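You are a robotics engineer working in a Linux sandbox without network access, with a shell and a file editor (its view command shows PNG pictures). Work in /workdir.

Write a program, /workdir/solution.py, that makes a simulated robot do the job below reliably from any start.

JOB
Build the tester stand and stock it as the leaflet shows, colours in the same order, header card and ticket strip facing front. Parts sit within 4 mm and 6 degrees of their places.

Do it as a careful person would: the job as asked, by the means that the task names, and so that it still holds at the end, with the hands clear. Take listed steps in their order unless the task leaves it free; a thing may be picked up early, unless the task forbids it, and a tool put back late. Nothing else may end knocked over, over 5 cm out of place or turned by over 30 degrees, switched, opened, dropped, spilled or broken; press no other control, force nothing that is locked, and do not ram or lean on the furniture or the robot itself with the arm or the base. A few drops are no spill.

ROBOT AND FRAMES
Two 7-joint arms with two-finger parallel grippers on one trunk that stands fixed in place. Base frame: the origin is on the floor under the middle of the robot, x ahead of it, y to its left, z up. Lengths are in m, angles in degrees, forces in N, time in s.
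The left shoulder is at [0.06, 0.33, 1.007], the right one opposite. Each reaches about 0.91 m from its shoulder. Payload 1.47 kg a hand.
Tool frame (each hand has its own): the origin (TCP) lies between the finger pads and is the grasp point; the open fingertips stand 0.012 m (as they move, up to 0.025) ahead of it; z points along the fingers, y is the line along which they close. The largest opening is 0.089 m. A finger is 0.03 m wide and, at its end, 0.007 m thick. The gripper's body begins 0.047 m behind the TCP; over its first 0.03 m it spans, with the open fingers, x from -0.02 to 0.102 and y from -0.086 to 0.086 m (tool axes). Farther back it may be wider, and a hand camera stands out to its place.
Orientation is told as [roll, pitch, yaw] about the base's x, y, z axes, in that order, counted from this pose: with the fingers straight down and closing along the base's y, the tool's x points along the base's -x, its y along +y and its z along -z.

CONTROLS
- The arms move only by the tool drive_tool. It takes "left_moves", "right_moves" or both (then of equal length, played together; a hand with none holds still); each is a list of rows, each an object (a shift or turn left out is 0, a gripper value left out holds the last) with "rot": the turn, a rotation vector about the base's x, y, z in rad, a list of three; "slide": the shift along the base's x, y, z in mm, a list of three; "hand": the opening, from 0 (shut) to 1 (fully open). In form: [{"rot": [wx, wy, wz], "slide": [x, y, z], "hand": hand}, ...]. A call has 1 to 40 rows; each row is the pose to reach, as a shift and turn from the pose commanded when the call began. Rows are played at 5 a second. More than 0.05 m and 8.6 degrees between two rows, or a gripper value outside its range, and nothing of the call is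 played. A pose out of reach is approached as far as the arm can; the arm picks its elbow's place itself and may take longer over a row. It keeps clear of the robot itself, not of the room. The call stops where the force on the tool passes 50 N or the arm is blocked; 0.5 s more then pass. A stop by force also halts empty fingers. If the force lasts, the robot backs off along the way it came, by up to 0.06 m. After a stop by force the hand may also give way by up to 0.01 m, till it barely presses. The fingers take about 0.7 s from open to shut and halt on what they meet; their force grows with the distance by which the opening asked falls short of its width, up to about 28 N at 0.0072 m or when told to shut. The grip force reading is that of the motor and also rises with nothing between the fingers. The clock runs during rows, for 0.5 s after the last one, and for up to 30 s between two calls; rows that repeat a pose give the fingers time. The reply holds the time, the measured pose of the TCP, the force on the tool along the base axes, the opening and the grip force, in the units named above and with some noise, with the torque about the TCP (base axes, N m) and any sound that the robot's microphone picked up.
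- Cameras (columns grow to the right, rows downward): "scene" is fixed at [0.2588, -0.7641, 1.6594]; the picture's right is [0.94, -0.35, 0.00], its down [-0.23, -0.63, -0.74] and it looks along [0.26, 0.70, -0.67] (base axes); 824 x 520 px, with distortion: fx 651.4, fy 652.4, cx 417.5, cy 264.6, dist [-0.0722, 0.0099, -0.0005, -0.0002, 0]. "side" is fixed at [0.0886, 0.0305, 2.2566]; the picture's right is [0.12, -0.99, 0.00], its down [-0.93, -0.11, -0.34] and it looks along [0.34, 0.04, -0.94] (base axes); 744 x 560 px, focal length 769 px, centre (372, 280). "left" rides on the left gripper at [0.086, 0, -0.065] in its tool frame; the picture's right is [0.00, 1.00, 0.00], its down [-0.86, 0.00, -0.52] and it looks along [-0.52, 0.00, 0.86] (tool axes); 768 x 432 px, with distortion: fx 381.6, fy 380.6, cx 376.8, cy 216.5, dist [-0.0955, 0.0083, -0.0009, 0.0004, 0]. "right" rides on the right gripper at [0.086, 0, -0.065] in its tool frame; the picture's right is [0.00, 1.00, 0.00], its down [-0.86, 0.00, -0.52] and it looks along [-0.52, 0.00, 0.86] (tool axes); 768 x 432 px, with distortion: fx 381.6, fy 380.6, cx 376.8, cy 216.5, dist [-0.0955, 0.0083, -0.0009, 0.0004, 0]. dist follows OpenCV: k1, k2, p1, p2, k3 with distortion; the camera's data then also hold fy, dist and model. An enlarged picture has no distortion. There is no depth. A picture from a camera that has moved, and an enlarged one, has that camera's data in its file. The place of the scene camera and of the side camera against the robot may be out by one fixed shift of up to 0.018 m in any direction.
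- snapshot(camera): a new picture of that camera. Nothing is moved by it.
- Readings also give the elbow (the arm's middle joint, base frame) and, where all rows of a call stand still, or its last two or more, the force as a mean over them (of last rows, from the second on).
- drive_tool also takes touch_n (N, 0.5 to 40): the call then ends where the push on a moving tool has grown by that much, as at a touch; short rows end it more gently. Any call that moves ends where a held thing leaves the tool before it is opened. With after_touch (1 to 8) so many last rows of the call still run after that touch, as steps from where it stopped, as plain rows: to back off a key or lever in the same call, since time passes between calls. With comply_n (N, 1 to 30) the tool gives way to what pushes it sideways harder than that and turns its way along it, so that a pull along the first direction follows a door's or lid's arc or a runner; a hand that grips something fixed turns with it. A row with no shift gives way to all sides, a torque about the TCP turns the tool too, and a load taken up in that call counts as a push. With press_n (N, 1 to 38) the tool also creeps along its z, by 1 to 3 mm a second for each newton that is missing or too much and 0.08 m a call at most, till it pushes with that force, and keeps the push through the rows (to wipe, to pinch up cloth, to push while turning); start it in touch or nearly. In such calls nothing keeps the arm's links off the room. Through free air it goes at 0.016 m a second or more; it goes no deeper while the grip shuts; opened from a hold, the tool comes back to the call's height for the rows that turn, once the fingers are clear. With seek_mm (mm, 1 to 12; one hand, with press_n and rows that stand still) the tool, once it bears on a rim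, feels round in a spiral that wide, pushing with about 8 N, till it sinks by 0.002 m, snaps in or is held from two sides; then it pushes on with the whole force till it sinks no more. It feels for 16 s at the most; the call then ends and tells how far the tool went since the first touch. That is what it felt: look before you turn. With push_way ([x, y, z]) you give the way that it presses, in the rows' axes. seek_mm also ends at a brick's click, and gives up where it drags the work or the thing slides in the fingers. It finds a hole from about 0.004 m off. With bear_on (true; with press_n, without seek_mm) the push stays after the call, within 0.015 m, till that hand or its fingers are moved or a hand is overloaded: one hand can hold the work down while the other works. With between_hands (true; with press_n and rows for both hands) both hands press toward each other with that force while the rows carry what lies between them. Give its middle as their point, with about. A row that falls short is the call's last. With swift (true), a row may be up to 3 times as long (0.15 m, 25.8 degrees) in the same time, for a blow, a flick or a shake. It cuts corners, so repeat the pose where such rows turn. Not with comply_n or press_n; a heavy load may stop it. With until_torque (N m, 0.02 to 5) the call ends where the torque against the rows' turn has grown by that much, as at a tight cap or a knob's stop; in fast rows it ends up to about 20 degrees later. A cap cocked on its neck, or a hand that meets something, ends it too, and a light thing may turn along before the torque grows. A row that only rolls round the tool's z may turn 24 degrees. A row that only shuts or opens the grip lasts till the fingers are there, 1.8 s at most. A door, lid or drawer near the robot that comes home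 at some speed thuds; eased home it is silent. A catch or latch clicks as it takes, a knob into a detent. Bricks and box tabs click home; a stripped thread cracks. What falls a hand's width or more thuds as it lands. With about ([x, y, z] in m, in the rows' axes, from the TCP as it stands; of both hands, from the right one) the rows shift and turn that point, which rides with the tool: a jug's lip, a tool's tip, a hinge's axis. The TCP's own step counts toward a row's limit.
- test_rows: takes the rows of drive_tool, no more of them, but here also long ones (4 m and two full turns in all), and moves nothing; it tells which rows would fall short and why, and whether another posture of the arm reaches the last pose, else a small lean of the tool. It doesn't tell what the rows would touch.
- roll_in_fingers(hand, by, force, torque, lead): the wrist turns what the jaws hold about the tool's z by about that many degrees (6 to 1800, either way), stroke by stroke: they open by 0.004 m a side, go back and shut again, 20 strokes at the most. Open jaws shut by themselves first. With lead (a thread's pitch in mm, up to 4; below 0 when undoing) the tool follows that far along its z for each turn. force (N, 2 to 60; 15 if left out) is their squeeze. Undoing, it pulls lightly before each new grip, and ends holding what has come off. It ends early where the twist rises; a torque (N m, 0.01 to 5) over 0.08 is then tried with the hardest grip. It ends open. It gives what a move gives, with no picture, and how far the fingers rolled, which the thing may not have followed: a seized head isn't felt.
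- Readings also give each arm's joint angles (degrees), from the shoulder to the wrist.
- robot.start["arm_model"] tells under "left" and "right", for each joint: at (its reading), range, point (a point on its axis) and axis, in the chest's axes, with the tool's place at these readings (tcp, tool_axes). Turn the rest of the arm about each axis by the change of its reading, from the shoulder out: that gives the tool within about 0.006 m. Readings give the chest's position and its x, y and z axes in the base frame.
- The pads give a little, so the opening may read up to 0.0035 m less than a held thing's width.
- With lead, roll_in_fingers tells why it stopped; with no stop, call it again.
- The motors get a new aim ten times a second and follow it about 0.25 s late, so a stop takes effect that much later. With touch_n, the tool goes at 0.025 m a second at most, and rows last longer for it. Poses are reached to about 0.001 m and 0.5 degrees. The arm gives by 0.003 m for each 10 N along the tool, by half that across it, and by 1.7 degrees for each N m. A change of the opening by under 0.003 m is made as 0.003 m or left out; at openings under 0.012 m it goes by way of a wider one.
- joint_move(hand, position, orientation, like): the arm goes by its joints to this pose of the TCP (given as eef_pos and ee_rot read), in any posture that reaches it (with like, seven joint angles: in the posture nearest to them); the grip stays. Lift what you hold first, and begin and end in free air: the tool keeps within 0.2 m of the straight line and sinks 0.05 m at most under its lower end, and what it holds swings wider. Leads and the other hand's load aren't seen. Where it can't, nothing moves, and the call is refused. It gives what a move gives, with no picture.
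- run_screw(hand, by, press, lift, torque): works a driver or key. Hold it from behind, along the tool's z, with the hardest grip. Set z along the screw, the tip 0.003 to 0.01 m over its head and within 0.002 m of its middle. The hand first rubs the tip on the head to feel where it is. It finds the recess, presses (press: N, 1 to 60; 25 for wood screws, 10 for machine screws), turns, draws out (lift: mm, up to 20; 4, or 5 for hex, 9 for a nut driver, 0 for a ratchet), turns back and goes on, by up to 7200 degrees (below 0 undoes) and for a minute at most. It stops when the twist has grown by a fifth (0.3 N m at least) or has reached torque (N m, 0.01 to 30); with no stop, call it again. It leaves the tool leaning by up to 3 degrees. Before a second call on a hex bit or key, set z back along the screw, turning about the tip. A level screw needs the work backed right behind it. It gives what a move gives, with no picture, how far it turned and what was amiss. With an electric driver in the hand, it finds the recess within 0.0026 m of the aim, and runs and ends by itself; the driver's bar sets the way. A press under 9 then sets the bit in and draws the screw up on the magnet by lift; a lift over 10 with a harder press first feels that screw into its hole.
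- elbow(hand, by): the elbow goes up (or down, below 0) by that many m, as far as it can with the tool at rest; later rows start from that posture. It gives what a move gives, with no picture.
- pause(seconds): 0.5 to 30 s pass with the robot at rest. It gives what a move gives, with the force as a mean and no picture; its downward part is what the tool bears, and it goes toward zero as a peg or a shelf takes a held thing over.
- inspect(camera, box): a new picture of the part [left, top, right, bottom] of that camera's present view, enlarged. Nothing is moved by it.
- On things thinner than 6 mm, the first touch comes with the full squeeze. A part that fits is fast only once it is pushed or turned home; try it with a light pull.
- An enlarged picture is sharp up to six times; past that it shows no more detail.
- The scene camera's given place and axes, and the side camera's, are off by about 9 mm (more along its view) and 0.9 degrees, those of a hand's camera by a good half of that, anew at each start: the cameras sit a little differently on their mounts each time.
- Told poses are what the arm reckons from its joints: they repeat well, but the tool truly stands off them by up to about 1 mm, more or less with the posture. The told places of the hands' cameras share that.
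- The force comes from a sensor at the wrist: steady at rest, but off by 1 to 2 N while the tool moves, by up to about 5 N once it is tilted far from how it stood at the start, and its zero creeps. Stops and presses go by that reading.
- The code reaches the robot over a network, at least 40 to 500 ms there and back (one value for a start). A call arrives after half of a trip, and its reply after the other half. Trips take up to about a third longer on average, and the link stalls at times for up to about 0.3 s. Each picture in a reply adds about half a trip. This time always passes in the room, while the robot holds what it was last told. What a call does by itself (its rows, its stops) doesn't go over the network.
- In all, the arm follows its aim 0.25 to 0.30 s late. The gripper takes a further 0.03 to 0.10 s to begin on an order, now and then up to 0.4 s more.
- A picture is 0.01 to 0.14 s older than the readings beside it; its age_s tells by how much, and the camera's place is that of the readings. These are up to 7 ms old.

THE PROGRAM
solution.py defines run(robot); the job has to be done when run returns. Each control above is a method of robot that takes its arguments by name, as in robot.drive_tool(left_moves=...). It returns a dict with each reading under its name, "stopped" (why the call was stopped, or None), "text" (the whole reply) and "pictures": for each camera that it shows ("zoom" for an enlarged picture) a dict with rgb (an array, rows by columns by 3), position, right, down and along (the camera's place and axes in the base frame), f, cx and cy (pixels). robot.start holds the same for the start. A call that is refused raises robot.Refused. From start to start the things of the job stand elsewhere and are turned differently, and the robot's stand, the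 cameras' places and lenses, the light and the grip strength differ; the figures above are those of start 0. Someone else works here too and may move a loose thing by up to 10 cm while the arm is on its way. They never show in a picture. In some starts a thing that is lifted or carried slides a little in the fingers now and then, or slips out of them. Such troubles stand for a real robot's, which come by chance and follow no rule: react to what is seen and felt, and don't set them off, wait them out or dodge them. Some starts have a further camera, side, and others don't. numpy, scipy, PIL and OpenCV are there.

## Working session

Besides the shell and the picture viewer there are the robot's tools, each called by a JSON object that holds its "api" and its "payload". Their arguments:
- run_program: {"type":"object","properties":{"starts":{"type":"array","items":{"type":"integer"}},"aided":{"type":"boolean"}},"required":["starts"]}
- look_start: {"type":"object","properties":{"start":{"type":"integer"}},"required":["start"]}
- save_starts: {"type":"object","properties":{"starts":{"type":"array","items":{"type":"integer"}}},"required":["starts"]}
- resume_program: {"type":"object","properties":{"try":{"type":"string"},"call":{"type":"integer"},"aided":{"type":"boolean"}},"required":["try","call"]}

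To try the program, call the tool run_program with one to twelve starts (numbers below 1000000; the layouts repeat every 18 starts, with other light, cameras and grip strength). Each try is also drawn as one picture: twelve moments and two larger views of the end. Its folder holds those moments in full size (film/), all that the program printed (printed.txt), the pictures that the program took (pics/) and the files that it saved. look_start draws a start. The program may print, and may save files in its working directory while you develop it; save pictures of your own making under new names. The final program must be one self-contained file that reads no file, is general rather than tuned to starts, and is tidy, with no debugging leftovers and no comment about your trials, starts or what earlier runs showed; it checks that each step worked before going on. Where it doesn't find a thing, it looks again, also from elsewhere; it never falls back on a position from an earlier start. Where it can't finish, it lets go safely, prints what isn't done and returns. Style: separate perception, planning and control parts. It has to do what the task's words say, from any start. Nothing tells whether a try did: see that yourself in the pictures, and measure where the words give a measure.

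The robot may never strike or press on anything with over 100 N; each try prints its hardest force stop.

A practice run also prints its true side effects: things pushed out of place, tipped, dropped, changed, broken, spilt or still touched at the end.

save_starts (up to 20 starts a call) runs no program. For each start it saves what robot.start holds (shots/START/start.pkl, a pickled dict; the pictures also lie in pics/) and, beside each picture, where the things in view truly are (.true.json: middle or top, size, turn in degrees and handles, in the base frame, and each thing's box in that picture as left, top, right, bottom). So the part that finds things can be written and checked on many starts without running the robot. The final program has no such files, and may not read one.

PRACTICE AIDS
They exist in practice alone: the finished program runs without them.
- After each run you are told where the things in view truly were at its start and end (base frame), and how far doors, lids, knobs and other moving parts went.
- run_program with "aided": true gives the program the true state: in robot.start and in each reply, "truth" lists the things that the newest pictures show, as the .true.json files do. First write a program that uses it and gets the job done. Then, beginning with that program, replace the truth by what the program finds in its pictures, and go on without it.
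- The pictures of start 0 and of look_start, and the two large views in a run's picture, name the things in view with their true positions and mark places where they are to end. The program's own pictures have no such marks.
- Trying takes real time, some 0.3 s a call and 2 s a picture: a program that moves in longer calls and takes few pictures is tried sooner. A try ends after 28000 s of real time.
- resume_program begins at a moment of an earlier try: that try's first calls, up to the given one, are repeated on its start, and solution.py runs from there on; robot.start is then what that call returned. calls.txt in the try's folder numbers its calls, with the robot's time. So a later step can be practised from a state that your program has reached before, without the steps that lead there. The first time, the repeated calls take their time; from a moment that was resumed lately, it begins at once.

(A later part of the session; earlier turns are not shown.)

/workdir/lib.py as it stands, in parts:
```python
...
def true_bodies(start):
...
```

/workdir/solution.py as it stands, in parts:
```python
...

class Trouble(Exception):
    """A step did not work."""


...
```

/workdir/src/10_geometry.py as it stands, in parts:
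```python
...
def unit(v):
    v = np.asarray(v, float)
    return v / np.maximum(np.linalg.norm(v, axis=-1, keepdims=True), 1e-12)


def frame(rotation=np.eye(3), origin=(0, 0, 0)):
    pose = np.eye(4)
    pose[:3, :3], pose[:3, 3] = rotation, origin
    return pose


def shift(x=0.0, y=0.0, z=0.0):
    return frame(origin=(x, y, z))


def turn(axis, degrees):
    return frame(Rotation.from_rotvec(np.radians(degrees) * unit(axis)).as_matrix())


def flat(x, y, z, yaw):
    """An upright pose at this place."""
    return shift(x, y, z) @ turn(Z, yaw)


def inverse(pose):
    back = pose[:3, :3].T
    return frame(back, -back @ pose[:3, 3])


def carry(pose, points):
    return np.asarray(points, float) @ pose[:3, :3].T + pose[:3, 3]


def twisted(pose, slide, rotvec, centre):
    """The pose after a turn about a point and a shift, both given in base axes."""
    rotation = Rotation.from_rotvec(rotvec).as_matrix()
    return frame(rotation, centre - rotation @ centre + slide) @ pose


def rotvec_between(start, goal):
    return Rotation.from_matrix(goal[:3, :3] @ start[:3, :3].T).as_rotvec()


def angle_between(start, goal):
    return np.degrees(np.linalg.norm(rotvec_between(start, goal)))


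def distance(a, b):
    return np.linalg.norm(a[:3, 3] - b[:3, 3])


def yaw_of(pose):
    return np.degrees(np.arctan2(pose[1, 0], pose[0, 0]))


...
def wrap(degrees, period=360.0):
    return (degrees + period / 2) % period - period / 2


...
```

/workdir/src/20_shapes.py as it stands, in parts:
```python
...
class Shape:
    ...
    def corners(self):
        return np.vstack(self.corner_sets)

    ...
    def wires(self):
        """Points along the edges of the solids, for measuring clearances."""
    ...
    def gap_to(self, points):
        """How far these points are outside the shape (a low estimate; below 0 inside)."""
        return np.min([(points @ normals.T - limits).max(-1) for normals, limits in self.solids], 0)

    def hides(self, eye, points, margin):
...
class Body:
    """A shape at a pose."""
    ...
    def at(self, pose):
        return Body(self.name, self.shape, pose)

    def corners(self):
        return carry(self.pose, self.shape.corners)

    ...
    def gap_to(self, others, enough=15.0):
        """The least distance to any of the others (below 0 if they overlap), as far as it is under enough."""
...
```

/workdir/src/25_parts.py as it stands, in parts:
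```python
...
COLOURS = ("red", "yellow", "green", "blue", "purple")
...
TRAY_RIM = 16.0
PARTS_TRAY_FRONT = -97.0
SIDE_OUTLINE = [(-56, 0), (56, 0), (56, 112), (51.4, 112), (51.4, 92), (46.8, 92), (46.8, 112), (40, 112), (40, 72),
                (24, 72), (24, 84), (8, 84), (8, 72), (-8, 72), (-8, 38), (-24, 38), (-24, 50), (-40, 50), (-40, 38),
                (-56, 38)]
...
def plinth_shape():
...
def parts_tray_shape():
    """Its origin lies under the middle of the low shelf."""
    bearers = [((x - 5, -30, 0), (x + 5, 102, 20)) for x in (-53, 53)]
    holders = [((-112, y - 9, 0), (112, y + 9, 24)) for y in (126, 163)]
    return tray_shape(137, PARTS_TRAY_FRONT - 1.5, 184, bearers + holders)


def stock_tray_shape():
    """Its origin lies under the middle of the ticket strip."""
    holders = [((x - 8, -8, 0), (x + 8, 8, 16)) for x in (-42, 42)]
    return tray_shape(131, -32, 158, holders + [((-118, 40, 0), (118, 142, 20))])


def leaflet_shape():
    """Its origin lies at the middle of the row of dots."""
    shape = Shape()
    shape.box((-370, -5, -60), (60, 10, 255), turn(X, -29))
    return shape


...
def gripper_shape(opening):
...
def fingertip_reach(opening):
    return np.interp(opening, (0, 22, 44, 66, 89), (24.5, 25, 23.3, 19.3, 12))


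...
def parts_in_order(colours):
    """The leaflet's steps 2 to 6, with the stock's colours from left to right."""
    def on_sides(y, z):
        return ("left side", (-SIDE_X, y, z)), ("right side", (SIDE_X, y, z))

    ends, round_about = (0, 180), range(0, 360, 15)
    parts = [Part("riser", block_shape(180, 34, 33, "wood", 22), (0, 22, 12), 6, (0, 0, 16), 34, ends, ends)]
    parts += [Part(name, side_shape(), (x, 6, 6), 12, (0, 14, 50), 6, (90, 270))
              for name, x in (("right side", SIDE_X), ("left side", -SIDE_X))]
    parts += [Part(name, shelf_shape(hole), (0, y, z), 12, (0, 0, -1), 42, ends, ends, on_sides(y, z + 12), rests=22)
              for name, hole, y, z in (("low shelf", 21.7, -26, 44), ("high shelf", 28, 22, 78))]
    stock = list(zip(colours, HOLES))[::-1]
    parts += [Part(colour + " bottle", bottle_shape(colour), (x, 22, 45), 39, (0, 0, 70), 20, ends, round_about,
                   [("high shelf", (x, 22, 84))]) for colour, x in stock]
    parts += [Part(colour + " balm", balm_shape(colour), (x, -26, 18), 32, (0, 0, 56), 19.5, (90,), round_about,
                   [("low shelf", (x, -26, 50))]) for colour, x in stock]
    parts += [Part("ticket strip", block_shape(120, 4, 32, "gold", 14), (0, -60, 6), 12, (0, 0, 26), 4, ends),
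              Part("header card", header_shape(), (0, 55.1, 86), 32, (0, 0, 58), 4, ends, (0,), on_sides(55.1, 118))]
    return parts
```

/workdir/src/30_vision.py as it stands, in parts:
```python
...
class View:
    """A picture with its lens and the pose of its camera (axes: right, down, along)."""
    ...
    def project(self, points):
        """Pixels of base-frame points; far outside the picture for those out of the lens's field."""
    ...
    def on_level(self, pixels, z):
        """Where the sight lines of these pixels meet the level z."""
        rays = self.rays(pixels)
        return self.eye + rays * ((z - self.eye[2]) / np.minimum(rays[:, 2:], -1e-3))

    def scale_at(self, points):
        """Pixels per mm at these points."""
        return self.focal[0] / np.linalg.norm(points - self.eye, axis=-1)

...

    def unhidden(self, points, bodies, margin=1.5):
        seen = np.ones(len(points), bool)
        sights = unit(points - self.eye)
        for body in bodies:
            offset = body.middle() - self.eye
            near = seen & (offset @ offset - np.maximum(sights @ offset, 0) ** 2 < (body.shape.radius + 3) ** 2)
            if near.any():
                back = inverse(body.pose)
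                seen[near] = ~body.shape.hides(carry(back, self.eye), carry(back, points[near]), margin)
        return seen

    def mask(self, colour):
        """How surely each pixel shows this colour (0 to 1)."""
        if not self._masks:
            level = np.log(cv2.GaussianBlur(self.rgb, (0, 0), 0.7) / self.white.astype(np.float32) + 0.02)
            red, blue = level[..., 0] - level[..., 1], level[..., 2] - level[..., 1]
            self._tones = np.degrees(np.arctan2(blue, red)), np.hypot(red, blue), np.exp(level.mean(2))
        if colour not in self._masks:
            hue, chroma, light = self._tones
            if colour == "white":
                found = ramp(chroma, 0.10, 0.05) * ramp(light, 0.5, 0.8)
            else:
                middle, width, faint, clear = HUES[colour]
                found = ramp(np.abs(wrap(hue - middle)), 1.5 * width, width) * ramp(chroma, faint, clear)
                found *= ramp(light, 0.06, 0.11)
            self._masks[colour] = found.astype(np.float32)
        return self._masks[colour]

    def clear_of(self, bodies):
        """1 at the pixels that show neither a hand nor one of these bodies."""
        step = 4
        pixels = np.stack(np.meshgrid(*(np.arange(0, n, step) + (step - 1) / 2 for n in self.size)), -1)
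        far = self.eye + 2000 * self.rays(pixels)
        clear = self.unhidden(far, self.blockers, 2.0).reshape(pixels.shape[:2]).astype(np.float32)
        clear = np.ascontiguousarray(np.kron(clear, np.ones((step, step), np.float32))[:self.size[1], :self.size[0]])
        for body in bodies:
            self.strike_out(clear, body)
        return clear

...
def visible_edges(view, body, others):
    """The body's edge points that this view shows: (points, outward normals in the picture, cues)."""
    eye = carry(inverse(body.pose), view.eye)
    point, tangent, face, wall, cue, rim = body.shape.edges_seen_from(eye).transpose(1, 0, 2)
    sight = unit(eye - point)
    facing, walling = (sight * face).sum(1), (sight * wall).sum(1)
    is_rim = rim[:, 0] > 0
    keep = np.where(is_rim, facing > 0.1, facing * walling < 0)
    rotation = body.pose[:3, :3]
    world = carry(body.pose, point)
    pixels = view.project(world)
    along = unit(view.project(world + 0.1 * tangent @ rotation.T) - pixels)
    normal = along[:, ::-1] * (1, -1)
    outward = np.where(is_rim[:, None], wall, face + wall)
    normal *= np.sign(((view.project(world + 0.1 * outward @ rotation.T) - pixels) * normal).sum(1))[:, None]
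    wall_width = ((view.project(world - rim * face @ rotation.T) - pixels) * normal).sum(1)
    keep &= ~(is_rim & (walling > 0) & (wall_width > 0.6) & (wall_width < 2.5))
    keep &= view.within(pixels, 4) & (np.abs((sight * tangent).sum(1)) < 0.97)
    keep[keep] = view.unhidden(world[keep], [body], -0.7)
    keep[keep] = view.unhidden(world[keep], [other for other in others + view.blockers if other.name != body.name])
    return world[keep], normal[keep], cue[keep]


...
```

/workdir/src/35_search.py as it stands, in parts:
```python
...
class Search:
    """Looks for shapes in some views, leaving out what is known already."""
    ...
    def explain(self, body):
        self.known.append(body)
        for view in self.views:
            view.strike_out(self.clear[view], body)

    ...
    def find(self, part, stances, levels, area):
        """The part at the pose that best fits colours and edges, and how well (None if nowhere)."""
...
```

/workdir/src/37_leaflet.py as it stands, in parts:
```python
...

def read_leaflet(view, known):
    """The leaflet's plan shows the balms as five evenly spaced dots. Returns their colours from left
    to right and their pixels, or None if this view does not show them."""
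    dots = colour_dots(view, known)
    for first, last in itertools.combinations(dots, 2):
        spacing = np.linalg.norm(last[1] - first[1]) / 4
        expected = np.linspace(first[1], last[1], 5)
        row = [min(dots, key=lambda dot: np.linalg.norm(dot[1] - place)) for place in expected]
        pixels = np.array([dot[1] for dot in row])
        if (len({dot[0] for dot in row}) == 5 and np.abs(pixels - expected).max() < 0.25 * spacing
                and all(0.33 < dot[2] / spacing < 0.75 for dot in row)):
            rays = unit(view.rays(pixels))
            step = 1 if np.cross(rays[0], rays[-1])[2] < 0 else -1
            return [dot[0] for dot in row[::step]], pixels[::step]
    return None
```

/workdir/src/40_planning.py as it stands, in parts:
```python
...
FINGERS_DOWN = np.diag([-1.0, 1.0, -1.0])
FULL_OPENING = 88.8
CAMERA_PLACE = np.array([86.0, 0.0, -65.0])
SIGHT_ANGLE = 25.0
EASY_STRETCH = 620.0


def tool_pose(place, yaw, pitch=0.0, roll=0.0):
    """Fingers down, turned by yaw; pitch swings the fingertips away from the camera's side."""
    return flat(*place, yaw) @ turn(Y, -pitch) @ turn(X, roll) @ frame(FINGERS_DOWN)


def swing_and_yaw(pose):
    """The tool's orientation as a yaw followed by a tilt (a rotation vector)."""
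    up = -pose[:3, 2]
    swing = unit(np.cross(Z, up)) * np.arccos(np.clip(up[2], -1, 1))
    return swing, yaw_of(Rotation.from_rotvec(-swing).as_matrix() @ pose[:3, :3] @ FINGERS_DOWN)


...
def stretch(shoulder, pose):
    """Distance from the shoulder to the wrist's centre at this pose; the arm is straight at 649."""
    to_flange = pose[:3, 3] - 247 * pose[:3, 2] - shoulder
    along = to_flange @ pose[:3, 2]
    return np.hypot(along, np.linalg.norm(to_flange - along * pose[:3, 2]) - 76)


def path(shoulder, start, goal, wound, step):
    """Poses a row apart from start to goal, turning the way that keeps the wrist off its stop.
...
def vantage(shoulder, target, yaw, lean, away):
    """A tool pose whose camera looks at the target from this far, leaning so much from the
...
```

```bash
cd /workdir && python3 - <<'E'
p='src/30_vision.py'; s=open(p).read()
old=s[s.index("    def unhidden(self, points"):s.index("    def mask(self, colour)")]
s=s.replace(old,'''    def box_round(self, points, pad):
        """The part of the picture (left, top, right, bottom) that shows these points and a pad (mm) round them."""
        pixels, pad = self.project(points), pad * self.scale_at(points).mean()
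        return np.clip([pixels.min(0) - pad, pixels.max(0) + pad], 0, self.size).ravel()

''')
s=s.replace("self.unhidden(far, self.blockers, 2.0)","unhidden(self.eye, far, self.blockers, 2.0)")
s=s.replace("view.unhidden(world[keep], [body], -0.7)","unhidden(view.eye, world[keep], [body], -0.7)")
s=s.replace("view.unhidden(world[keep], [other for other in others + view.blockers if other.name != body.name])",
            "unhidden(view.eye, world[keep], [other for other in others + view.blockers if other.name != body.name])")
open(p,'w').write(s)
p='src/20_shapes.py'; s=open(p).read()
s=s.rstrip('\n')+'''


def unhidden(eye, points, bodies, margin=1.5):
    """Which of the points are seen from the eye, past the bodies."""
    seen = np.ones(len(points), bool)
    sights = unit(points - eye)
    for body in bodies:
        offset = body.middle() - eye
        near = seen & (offset @ offset - np.maximum(sights @ offset, 0) ** 2 < (body.shape.radius + 3) ** 2)
        if near.any():
            back = inverse(body.pose)
            seen[near] = ~body.shape.hides(carry(back, eye), carry(back, points[near]), margin)
    return seen


'''
open(p,'w').write(s)
E
cat > src/38_scene.py <<'E'
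# ======================================================================================
# Perception: what is known of the table
# ======================================================================================

TABLE_AREA = np.array([(260, -680), (880, 720)])
UPRIGHT = [np.eye(4)]
FOUND = 0.6
IN_PARTS_TRAY = {"low shelf": (0, 0), "high shelf": (0, 72), "header card": (0, 163)}


class Scene:
    """The plinth, the parts (a part's pose is None while it is lost) and the trays and leaflet round them."""

    def __init__(self):
        self.plinth = Body("plinth", plinth_shape(), None)
        self.parts, self.built, self.fixtures = [], [], {}

    @property
    def table(self):
        return self.plinth.pose[2, 3]

    def named(self, name):
        return next(part for part in self.parts if part.name == name)

    def stand(self):
        return [self.plinth] + self.built

    def things(self, *without):
        return [body for body in [self.plinth] + self.parts if body.pose is not None and body not in without]

    def loose(self):
        return self.things(*self.stand())

    def obstacles(self, *without):
        return self.things(*without) + [body for body in self.fixtures.values() if body not in without]

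    def place_of(self, part):
        """Where the part belongs, given how the parts that guide it really stand."""
        place = self.plinth.pose @ part.seat
        if not part.anchors:
            return place
        drawn = carry(self.plinth.pose, [point for _, point in part.anchors])
        real = np.array([carry(self.named(name).pose @ inverse(self.named(name).seat), point) for name, point in part.anchors])
        angle = np.cross(unit(drawn[-1] - drawn[0]), unit(real[-1] - real[0]))[2]
        return twisted(place, (real - drawn).mean(0) * (1, 1, 0), angle * Z, drawn.mean(0))

    def seek(self, part, search):
        """Look for a part anywhere on the table; its pose stays None if it is not seen."""
        found, merit = search.find(part, UPRIGHT, (self.table, self.table + part.rests), TABLE_AREA)
        part.pose = found.pose if merit > FOUND else None
        if part.pose is not None:
            search.explain(part)

    def seek_lost(self, views):
        """Look for all lost parts, the big ones first."""
        search = Search(views, self.things())
        for part in sorted(self.parts, key=lambda part: -part.shape.radius):
            if part.pose is None:
                self.seek(part, search)

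    def note_trays(self):
        """Place the trays by the parts that they hold."""
        guesses = []
        for name, offset in IN_PARTS_TRAY.items():
            pose = facing_robot(self.named(name).pose) @ shift(*np.negative(offset))
            guesses.append((pose[0, 3], pose[1, 3], yaw_of(pose)))
        x, y, yaw = np.median(guesses, 0)
        self.fixtures["parts tray"] = Body("parts tray", parts_tray_shape(), flat(x, y, self.table, yaw))
        strip = facing_robot(self.named("ticket strip").pose)
        self.fixtures["stock tray"] = Body("stock tray", stock_tray_shape(), flat(*strip[:2, 3], self.table, yaw_of(strip)))

    def note_leaflet(self, view):
        """The stock's colours from left to right, if this view shows the leaflet's plan."""
        for colours, pixels in rows_of_dots(view, self.things()):
            dots = view.on_level(pixels, self.table + LEAFLET_DOT_HEIGHT)
            along = (dots[-1] - dots[0]) / 4
            if abs(np.linalg.norm(along) - LEAFLET_DOT_PITCH) < 1.5:
                pose = flat(*dots.mean(0), np.degrees(np.arctan2(along[1], along[0])))
                self.fixtures["leaflet"] = Body("leaflet", leaflet_shape(), pose)
                return colours
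        return None


def facing_robot(pose):
    """The pose, or the same turned half round: whichever has its front (-y) toward the robot."""
    return pose if pose[0, 1] > 0 else pose @ turn(Z, 180)


def misfit(part, place):
    """How far the part's corners are from where they would be at this place."""
    return carry(part.pose, part.shape.corners) - carry(place, part.shape.corners)


E
python3 - <<'E'
p='/workdir/src/37_leaflet.py'; s=open(p).read()
s=s.replace('''def read_leaflet(view, known):
    """The leaflet's plan shows the balms as five evenly spaced dots. Returns their colours from left
    to right and their pixels, or None if this view does not show them."""''','''def rows_of_dots(view, known):
    """The leaflet's plan shows the stock as five evenly spaced dots. Yields the colours of each
    such row from left to right, with their pixels."""''')
s=s.replace('''            return [dot[0] for dot in row[::step]], pixels[::step]
    return None
''','''            yield [dot[0] for dot in row[::step]], pixels[::step]
''')
open(p,'w').write(s)
p='/workdir/src/25_parts.py'; s=open(p).read()
s=s.replace('''PARTS_TRAY_FRONT = -97.0
''','''PARTS_TRAY_FRONT = -97.0
LEAFLET_DOT_HEIGHT, LEAFLET_DOT_PITCH = 52.0, 13.75
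''')
open(p,'w').write(s)
E
cat > src/45_routes.py <<'E'
def within_reach(shoulder, pose, limit=FULL_STRETCH - 6):
    """The pose, drawn level toward the shoulder as far as the arm needs."""
    inward = unit((shoulder - pose[:3, 3]) * (1, 1, 0))
    for _ in range(80):
        if stretch(shoulder, pose) <= limit:
            break
        pose = shift(*3 * inward) @ pose
    return pose


def strain(shoulder, *poses):
    """0 where the arm is at ease in all these poses, more near its limits, infinite beyond them."""
    stretched = max(stretch(shoulder, pose) for pose in poses)
    wound = max(abs(winding(shoulder, pose)) for pose in poses)
    if stretched > FULL_STRETCH or wound > FULL_WINDING:
        return np.inf
    return max(0.0, stretched - EASY_STRETCH) / 10 + max(0.0, wound - 145) / 10


def clearance(load, pose, obstacles, table, enough=MARGIN):
    """The least gap of the load (bodies given in the tool's frame) when the tool is at this pose."""
    bodies = [body.at(pose @ body.pose) for body in load]
    return min(min(body.gap_to(obstacles, enough), body.corners()[:, 2].min() - table) for body in bodies)


def hand_at(opening):
    return Body("hand", gripper_shape(round(opening)), np.eye(4))


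def route(arm, goal, load, obstacles, table):
    """Waypoints to the goal: a straight line if that is free, else up, across and down."""
    def gap(start, end, wound):
        poses, wound = path(arm.shoulder, start, end, wound, 20.0)
        return min(clearance(load, pose, obstacles, table) for pose in poses), wound

    ends = [clearance(load, pose, obstacles, table) for pose in (arm.aim, goal)]
    if gap(arm.aim, goal, arm.winding())[0] >= MARGIN:
        return [goal]
    for height in np.arange(min(arm.aim[2, 3], goal[2, 3]) + 15, 1120, 15):
        up, down = (within_reach(arm.shoulder, shift(z=max(0, height - pose[2, 3])) @ pose) for pose in (arm.aim, goal))
        rising, wound = gap(arm.aim, up, arm.winding())
        crossing, wound = gap(up, down, wound)
        if crossing >= MARGIN and rising >= min(ends[0] - 1, 4) and gap(down, goal, wound)[0] >= min(ends[1] - 1, 4):
            return [up, down, goal]
    return None


def holds_of(part):
    """The ways to hold a part: tool poses in its frame, each with a cost."""
    for (rank, yaw), pitch in itertools.product(enumerate(part.yaws), (0, 10, -10, 20, -20)):
        yield tool_pose(part.tip, yaw, pitch) @ shift(z=-fingertip_reach(part.width)), 0.5 * rank + abs(pitch) / 5


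def choose_grasp(scene, part, arms):
    """The arm, the part's pose (among those that look alike), the hold and the opening that suit both
    where the part is and where it goes; None if no arm can take it."""
    place, options = scene.place_of(part), []
    for hold, cost in holds_of(part):
        cost += max(0.0, 2 - clearance([hand_at(part.width + 6)], place @ hold, scene.stand(), scene.table, 2))
        for arm, angle in itertools.product(arms, part.turns):
            pose = part.pose @ turn(Z, angle)
            effort = strain(arm.shoulder, pose @ hold, shift(z=LIFT) @ pose @ hold) + strain(arm.shoulder, place @ hold)
            effort += abs(winding(arm.shoulder, pose @ hold) - winding(arm.shoulder, place @ hold)) / 300
            options.append((cost + effort + abs(pose[1, 3] - arm.shoulder[1]) / 200, arm, pose, hold))
    best, best_cost = None, np.inf
    for cost, arm, pose, hold in sorted(options, key=lambda option: option[0]):
        for spare in (14, 8):
            if cost >= best_cost:
                return best
            hand = [hand_at(part.width + spare)]
            gap = min(clearance(hand, shift(z=up) @ pose @ hold, scene.obstacles(part), scene.table, 8) for up in (0, 20, 45))
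            total = cost + (8 - gap) / 2 + (14 - spare) / 4
            if gap > 0.5 and total < best_cost:
                best, best_cost = (arm, pose, hold, part.width + spare), total
    return best


def choose_post(scene, watcher, part, hold):
    """A pose from which the free hand's camera sees the part go into its place."""
    place = shift(z=part.entry) @ scene.place_of(part)
    low = part.shape.wires[part.shape.wires[:, 2] < 3]
    points = carry(place, low[::max(1, len(low) // 60)])
    blockers = scene.obstacles(part) + [hand_at(part.width).at(place @ hold)]
    sight = unit(place[:3, 3] - carry(place @ hold, CAMERA_PLACE))
    posts = [(watcher.aim, 0.15)] + [(vantage(watcher.shoulder, place[:3, 3], -watcher.sign * yaw, lean, 420), 0.0)
                                     for yaw in range(45, 136, 15) for lean in (45, 57)]

    def merit(post, bonus):
        eye = carry(post, CAMERA_PLACE)
        view = unit(place[:3, 3] - eye)
        centred = view @ post[:3, :3] @ turn(Y, -SIGHT_ANGLE)[:3, 2] > np.cos(np.radians(15))
        apart = watcher.sign * (post[1, 3] - place[1, 3]) > 170
        if not centred or not apart or clearance([hand_at(FULL_OPENING)], post, blockers, scene.table, 50) < 50:
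            return -np.inf
        return (unhidden(eye, points, blockers).mean() + np.linalg.norm(np.cross(view, sight)) + bonus
                - 0.1 * strain(watcher.shoulder, post))

    return max(posts, key=lambda post: merit(*post))[0]


def choose_site(scene):
    """Where to build: in front of the gap between the trays, facing the robot, in reach of both arms."""
    middle = np.mean([scene.fixtures[name].pose[1, 3] for name in ("parts tray", "stock tray")])
    wish = np.array([430, np.clip(middle, -60, 90)])
    sites = [flat(x, y, scene.table, -90) for x in (430, 400) for y in range(-60, 91, 10)]
    obstacles = scene.obstacles(scene.plinth)
    return max(sites, key=lambda site: scene.plinth.at(site).gap_to(obstacles, 50) - 0.1 * np.linalg.norm(site[:2, 3] - wish))


def slide_poses(start, goal, sweep):
    """Upright poses a short row apart from start to goal, turning by sweep on the way."""
    count = int(max(1, np.ceil(distance(start, goal) / 12), np.ceil(abs(sweep) / 4)))
    return [flat(*(start[:3, 3] + share * (goal[:3, 3] - start[:3, 3])), yaw_of(start) + share * sweep)
            for share in np.arange(1, count + 1) / count]


def plinth_holds():
    """Pinches between the riser's recess and the plinth's back or front: (hold, width, cost)."""
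    for (y, width, cost), x, yaw in itertools.product(((54.9, 30.4, 0), (-32.9, 74.2, 3)), (0, -35, 35, -68, 68), (0, 180)):
        if cost == 0 or abs(x) < 40:
            yield tool_pose((x, y, 13 + fingertip_reach(width)), yaw), width, cost + abs(x) / 50


def choose_drag(scene, site, arms):
    """The arm, hold, width and plinth poses that slide the plinth to the site, turning it at a free spot."""
    start, obstacles = scene.plinth.pose, scene.obstacles(scene.plinth)
    now = scene.plinth.gap_to(obstacles, 10)
    spots_to_turn = [site] + [flat(x, y, scene.table, 0) for x in (430, 390, 350) for y in start[1, 3] + np.array([0, -40, 40, -80, 80])]
    shortest = wrap(yaw_of(site) - yaw_of(start))
    best, best_cost = None, np.inf
    for (rank, spot), sweep in itertools.product(enumerate(spots_to_turn), (shortest, shortest - np.copysign(360, shortest))):
        if rank / 5 + abs(sweep) / 90 >= best_cost:
            continue
        before, after = flat(*spot[:3, 3], yaw_of(start)), flat(*spot[:3, 3], yaw_of(site))
        poses = slide_poses(start, before, 0) + slide_poses(before, after, sweep) + slide_poses(after, site, 0)
        gaps = [scene.plinth.at(pose).gap_to(obstacles, 12) for pose in poses[::2]]
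        if min(gaps) < min(now - 1, 3):
            continue
        for arm, (hold, width, cost) in itertools.product(arms, plinth_holds()):
            tools = [pose @ hold for pose in [start] + poses[::3] + [site]]
            wound = np.degrees(np.unwrap(np.radians([winding(arm.shoulder, tool) for tool in tools])))
            cost += rank / 5 + abs(sweep) / 90 + (12 - min(gaps)) / 3 + strain(arm.shoulder, *tools)
            if cost < best_cost and np.abs(wound).max() < FULL_WINDING:
                if min(clearance([hand_at(width + 14)], tool, obstacles, scene.table, 6) for tool in tools) >= 6:
                    best, best_cost = (arm, hold, width, poses), cost
    return best


E
python3 - <<'E'
p='/workdir/src/40_planning.py'; s=open(p).read()
s=s.replace("EASY_STRETCH = 620.0\n","EASY_STRETCH, FULL_STRETCH = 620.0, 641.0\nFULL_WINDING = 164.0\nMARGIN = 15.0\nLIFT = 26.0\n")
open(p,'w').write(s)
E
cat > src/50_control.py <<'E'
# ======================================================================================
# Control: the arms, the grippers and their cameras
# ======================================================================================

class Trouble(Exception):
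    """A step did not work."""


class Arm:
    """One arm: its readings, the pose last commanded (aim), what it holds and its camera."""

    def __init__(self, rig, side):
        self.rig, self.side, self.sign = rig, side, 1 if side == "left" else -1
        self.shoulder = np.array([60.0, 330.0 * self.sign, 1007.0])
        self.aim = self.pose
        self.held, self.in_hand = None, None
        self.mount, self.white = np.eye(4), None

    def reading(self, name):
        return self.rig.readings[f"{self.side}_{name}"]

    @property
    def pose(self):
        rotation = Rotation.from_euler("xyz", self.reading("ee_rot"), degrees=True).as_matrix()
        return frame(rotation @ FINGERS_DOWN, 1000 * np.array(self.reading("eef_pos")))

    @property
    def opening(self):
        return 1000 * self.reading("width")

    def body(self):
        return Body(self.side + " hand", gripper_shape(round(self.opening)), self.pose)

    def winding(self):
        """How far the wrist is wound, with the sign that its last joint shows near the stop."""
        joint = self.reading("joint angles")[6] * self.sign
        return joint + wrap(winding(self.shoulder, self.aim) - joint)

    def note_hold(self, part):
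        """From now on the part moves with the hand (None: nothing does)."""
        self.held, self.in_hand = part, None if part is None else inverse(self.pose) @ part.pose

    def _row(self, pose, opening):
        row = {"slide": (pose[:3, 3] - self.aim[:3, 3]).tolist(), "rot": rotvec_between(self.aim, pose).tolist()}
        if opening is not None:
            row["hand"] = float(np.clip(opening / FULL_OPENING, 0, 1))
        return row

    def play(self, poses, opening=None, **options):
        """Run through these poses, one a row. Returns why it stopped early, or None."""
        poses, stopped = list(poses), None
        while poses and not stopped:
            count = 1
            while count < min(len(poses), 40) and angle_between(self.aim, poses[count]) < 170:
                count += 1
            batch, poses = poses[:count], poses[count:]
            rows = {self.side + "_moves": [self._row(pose, opening) for pose in batch]}
            stopped = self.rig.call("drive_tool", **rows, **options)["stopped"]
            if not stopped and (distance(self.pose, batch[-1]) > 5 or angle_between(self.pose, batch[-1]) > 3):
                stopped = "it fell short"
            self.aim = self.pose if stopped else batch[-1]
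        if self.held is not None:
            self.held.pose = self.pose @ self.in_hand
        return stopped

    def line_to(self, *goals, step=40.0):
        poses, start, wound = [], self.aim, self.winding()
        for goal in goals:
            leg, wound = path(self.shoulder, start, goal, wound, step)
            poses, start = poses + leg, goal
        return poses + [start]

    def move(self, *goals, opening=None, step=40.0):
        """Go through free air, in straight lines, to each of the goals."""
        stopped = self.play(self.line_to(*goals, step=step), opening)
        if stopped:
            raise Trouble(f"the {self.side} arm was stopped: {stopped}")

    def aim_for(self, goal):
        """The pose to command so that the tool comes to the goal, if it errs as it does now."""
        return goal @ inverse(self.pose) @ self.aim

    def feel_to(self, goal, force=TOUCH, step=5.0):
        """Go slowly to the goal; returns whether a touch ended the move."""
        return bool(self.play(self.line_to(self.aim_for(goal), step=step), touch_n=force))

    def trim(self, goal):
        """Work off the small error with which the tool has come to the goal."""
        for _ in range(2):
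            if distance(self.pose, goal) > 0.15 or angle_between(self.pose, goal) > 0.08:
                self.move(self.aim_for(goal))

    def grip(self, opening):
        self.play([self.aim], opening)

    def look(self, box=None):
        """A picture of the hand's camera, or an enlarged part of its view."""
        if box is None:
            picture = self.rig.call("snapshot", camera=self.side)["pictures"][self.side]
        else:
            picture = self.rig.call("inspect", camera=self.side, box=[int(edge) for edge in box])["pictures"]["zoom"]
        view = View(picture, self.mount, self.white)
        view.blockers = [arm.body() for arm in self.rig.arms]
        return view


class Rig:
    """The robot with its latest readings."""

    def __init__(self, robot):
        self.robot, self.readings = robot, robot.start
        self.arms = self.left, self.right = Arm(self, "left"), Arm(self, "right")

    def other(self, arm):
        return self.right if arm is self.left else self.left

    def call(self, control, **arguments):
        try:
            reply = getattr(self.robot, control)(**arguments)
        except self.robot.Refused as refusal:
            raise Trouble(f"{control} was refused: {refusal}") from refusal
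        if "left_eef_pos" in reply:
            self.readings = reply
        return reply


E
sed -i 's/^class Trouble(Exception):/TOUCH = 4.5\n\n\nclass Trouble(Exception):/' src/50_control.py
cat > t13.py <<'E'
from lib import *
import time
class A:
    def __init__(s,sign): s.sign=sign; s.side='L' if sign>0 else 'R'; s.shoulder=np.array([60,330.*sign,1007]); s.aim=tool_pose((560,380*sign,1080),180,-40)
    def winding(s): return winding(s.shoulder,s.aim)
def scene_of(k):
    B=true_bodies(k); sc=Scene(); sc.plinth.pose=[b for b in B if b.name=='plinth'][0].pose; sc.parts=parts_in_order(COLOURS)
    sides=sorted([b for b in B if b.name.startswith('side')],key=lambda b:b.pose[1,3])
    for p in sc.parts:
        n={'ticket strip':'strip','header card':'header'}.get(p.name,p.name); c=[b for b in B if b.name==n]
        p.pose=c[0].pose if c else sides[p.name=='left side'].pose if 'side' in n else None
    sc.note_trays(); return sc
if __name__=='__main__':
  for k in map(int,sys.argv[1:]):
    sc=scene_of(k); arms=[A(1),A(-1)]; t=time.time()
    site=choose_site(sc); d=choose_drag(sc,site,arms)
    print(k,site[:2,3],d and (d[0].side,d[1][:2,3],d[2],len(d[3])),'%.1fs'%(time.time()-t))
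    sc.plinth.pose=site
    pull=max(0,np.hypot(*(sc.named('header card').pose[:2,3]-(60,330)))-685)
    for p in sc.parts:
        if p.pose is None: continue
        if p.name=='right side':
            for b in [sc.fixtures['parts tray']]+sc.parts[1:5]+sc.parts[-1:]: b.pose=shift(-pull)@b.pose
        t=time.time(); g=choose_grasp(sc,p,arms)
        if g is None: print('   ',p.name,'NO GRASP'); continue
        arm,pose,hold,op=g; w=[a for a in arms if a is not arm][0]
        post=choose_post(sc,w,p,hold); same=post is w.aim; w.aim=post
        arm.aim=shift(z=LIFT)@pose@hold; goal=shift(z=max(b.corners()[:,2].max() for b in sc.stand())+15-sc.place_of(p)[2,3])@sc.place_of(p)@hold
        r=route(arm,goal,[hand_at(p.width),p.at(inverse(hold))],sc.obstacles(p),sc.table)
        sw,y=swing_and_yaw(hold)
        if len(sys.argv)<4 or r is None or np.linalg.norm(sw)>.01 or op-p.width<10: print('   %-14s'%p.name,arm.side,'hold yaw %.0f tilt %.0f op %.0f'%(y,np.degrees(np.linalg.norm(sw)),op),'wind %.0f %.0f'%(winding(arm.shoulder,pose@hold),winding(arm.shoulder,goal)),'post',same or (post[:3,3].round(),round(swing_and_yaw(post)[1])),'route',r and r[0][:3,3].round(),'%.1fs'%(time.time()-t))
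        p.pose=sc.place_of(p); sc.built.append(p); arm.aim=goal
E
python3 t13.py 0 10
```

```text
0 [400.  90.] ('L', array([ 0. , 54.9]), 30.4, 54) 0.1s
   riser          L hold yaw 0 tilt 0 op 48 wind 76 124 post (array([ 422., -104., 1023.]), 90) route [551. 443. 825.] 0.1s
   right side     L hold yaw 90 tilt 0 op 20 wind 86 -136 post (array([ 579., -185.,  977.]), 135) route [697. 361. 875.] 0.1s
   left side      L hold yaw -90 tilt 0 op 20 wind -105 21 post (array([343., -45., 977.]), 75) route [699. 493. 860.] 0.0s
   low shelf      L hold yaw 0 tilt 0 op 56 wind 77 127 post (array([ 374., -155., 1015.]), 90) route [573. 442. 898.] 0.2s
   high shelf     L hold yaw 0 tilt 0 op 56 wind 78 124 post True route [645. 442. 898.] 0.2s
   blue bottle    R hold yaw 0 tilt 0 op 34 wind 38 43 post (array([ 249.,  227., 1043.]), -45) route [696. -77. 927.] 0.2s
   green bottle   R hold yaw 0 tilt 0 op 34 wind 35 41 post (array([ 249.,  263., 1043.]), -45) route [ 696. -221.  987.] 0.2s
   yellow bottle  R hold yaw 0 tilt 0 op 34 wind 35 38 post (array([ 249.,  299., 1043.]), -45) route [663. -44. 987.] 0.2s
   red bottle     R hold yaw 0 tilt 0 op 34 wind 38 36 post (array([ 249.,  335., 1043.]), -45) route [ 579. -289.  981.] 0.2s
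   blue balm      R hold yaw 90 tilt 0 op 34 wind 137 129 post (array([ 374.,  299., 1009.]), -90) route [ 682. -283.  922.] 0.1s
   green balm     R hold yaw 90 tilt 0 op 34 wind 107 127 post True route [634. -29. 973.] 0.2s
   yellow balm    R hold yaw 90 tilt 0 op 34 wind 124 125 post True route [ 604. -242.  971.] 0.2s
   red balm       R hold yaw 90 tilt 0 op 34 wind 126 123 post (array([ 547.,  335., 1009.]), -135) route [634. -77. 973.] 0.2s
   ticket strip   R hold yaw 0 tilt 0 op 18 wind 68 34 post True route [ 576. -125.  941.] 0.2s
   header card    L hold yaw 0 tilt 0 op 18 wind 80 121 post (array([ 392., -147., 1077.]), 75) route [737. 441. 868.] 0.1s
10 [430. -40.] ('L', array([ 0. , 54.9]), 30.4, 30) 0.0s
   riser          L hold yaw 0 tilt 0 op 48 wind 98 133 post (array([ 452., -234., 1023.]), 90) route [597. 249. 825.] 0.1s
   right side     L hold yaw 90 tilt 0 op 20 wind 104 -130 post (array([ 609., -315.,  977.]), 135) route [701. 164. 875.] 0.1s
   left side      L hold yaw 90 tilt 0 op 20 wind 92 -146 post (array([ 609., -111.,  977.]), 135) route [704. 296. 860.] 0.1s
   low shelf      L hold yaw 0 tilt 0 op 56 wind 98 137 post (array([ 404., -285., 1015.]), 90) route [577. 247. 898.] 0.1s
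   high shelf     L hold yaw 0 tilt 0 op 56 wind 97 133 post True route [648. 246. 898.] 0.1s
   blue bottle    R hold yaw 0 tilt 0 op 34 wind 56 57 post (array([ 609.,  114., 1042.]), -137) route [ 731. -278.  972.] 0.2s
   green bottle   R hold yaw 0 tilt 0 op 34 wind 68 54 post (array([ 608.,  149., 1043.]), -137) route [ 722. -418.  987.] 0.2s
   yellow bottle  R hold yaw 0 tilt 0 op 34 wind 52 50 post (array([ 612.,  180., 1044.]), -136) route [ 719. -233.  987.] 0.2s
   red bottle     R hold yaw 0 tilt 0 op 34 wind 49 47 post (array([ 452.,  277., 1043.]), -90) route [ 725. -372.  987.] 0.2s
   blue balm      R hold yaw 90 tilt 0 op 34 wind 130 144 post True route [ 640. -222.  971.] 0.1s
   green balm     R hold yaw 90 tilt 0 op 34 wind 126 140 post True route [ 684. -229.  973.] 0.1s
   yellow balm    R hold yaw 90 tilt 0 op 34 wind 137 137 post True route [ 691. -470.  967.] 0.2s
   red balm       R hold yaw 90 tilt 0 op 34 wind 130 134 post (array([ 404.,  277., 1009.]), -90) route [ 684. -277.  973.] 0.2s
   ticket strip   R hold yaw 0 tilt 0 op 18 wind 89 47 post (array([543., 133., 977.]), -135) route [ 626. -325.  941.] 0.2s
   header card    L hold yaw 0 tilt 0 op 18 wind 96 131 post (array([ 548., -277., 1077.]), 105) route [740. 243. 868.] 0.1s
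```

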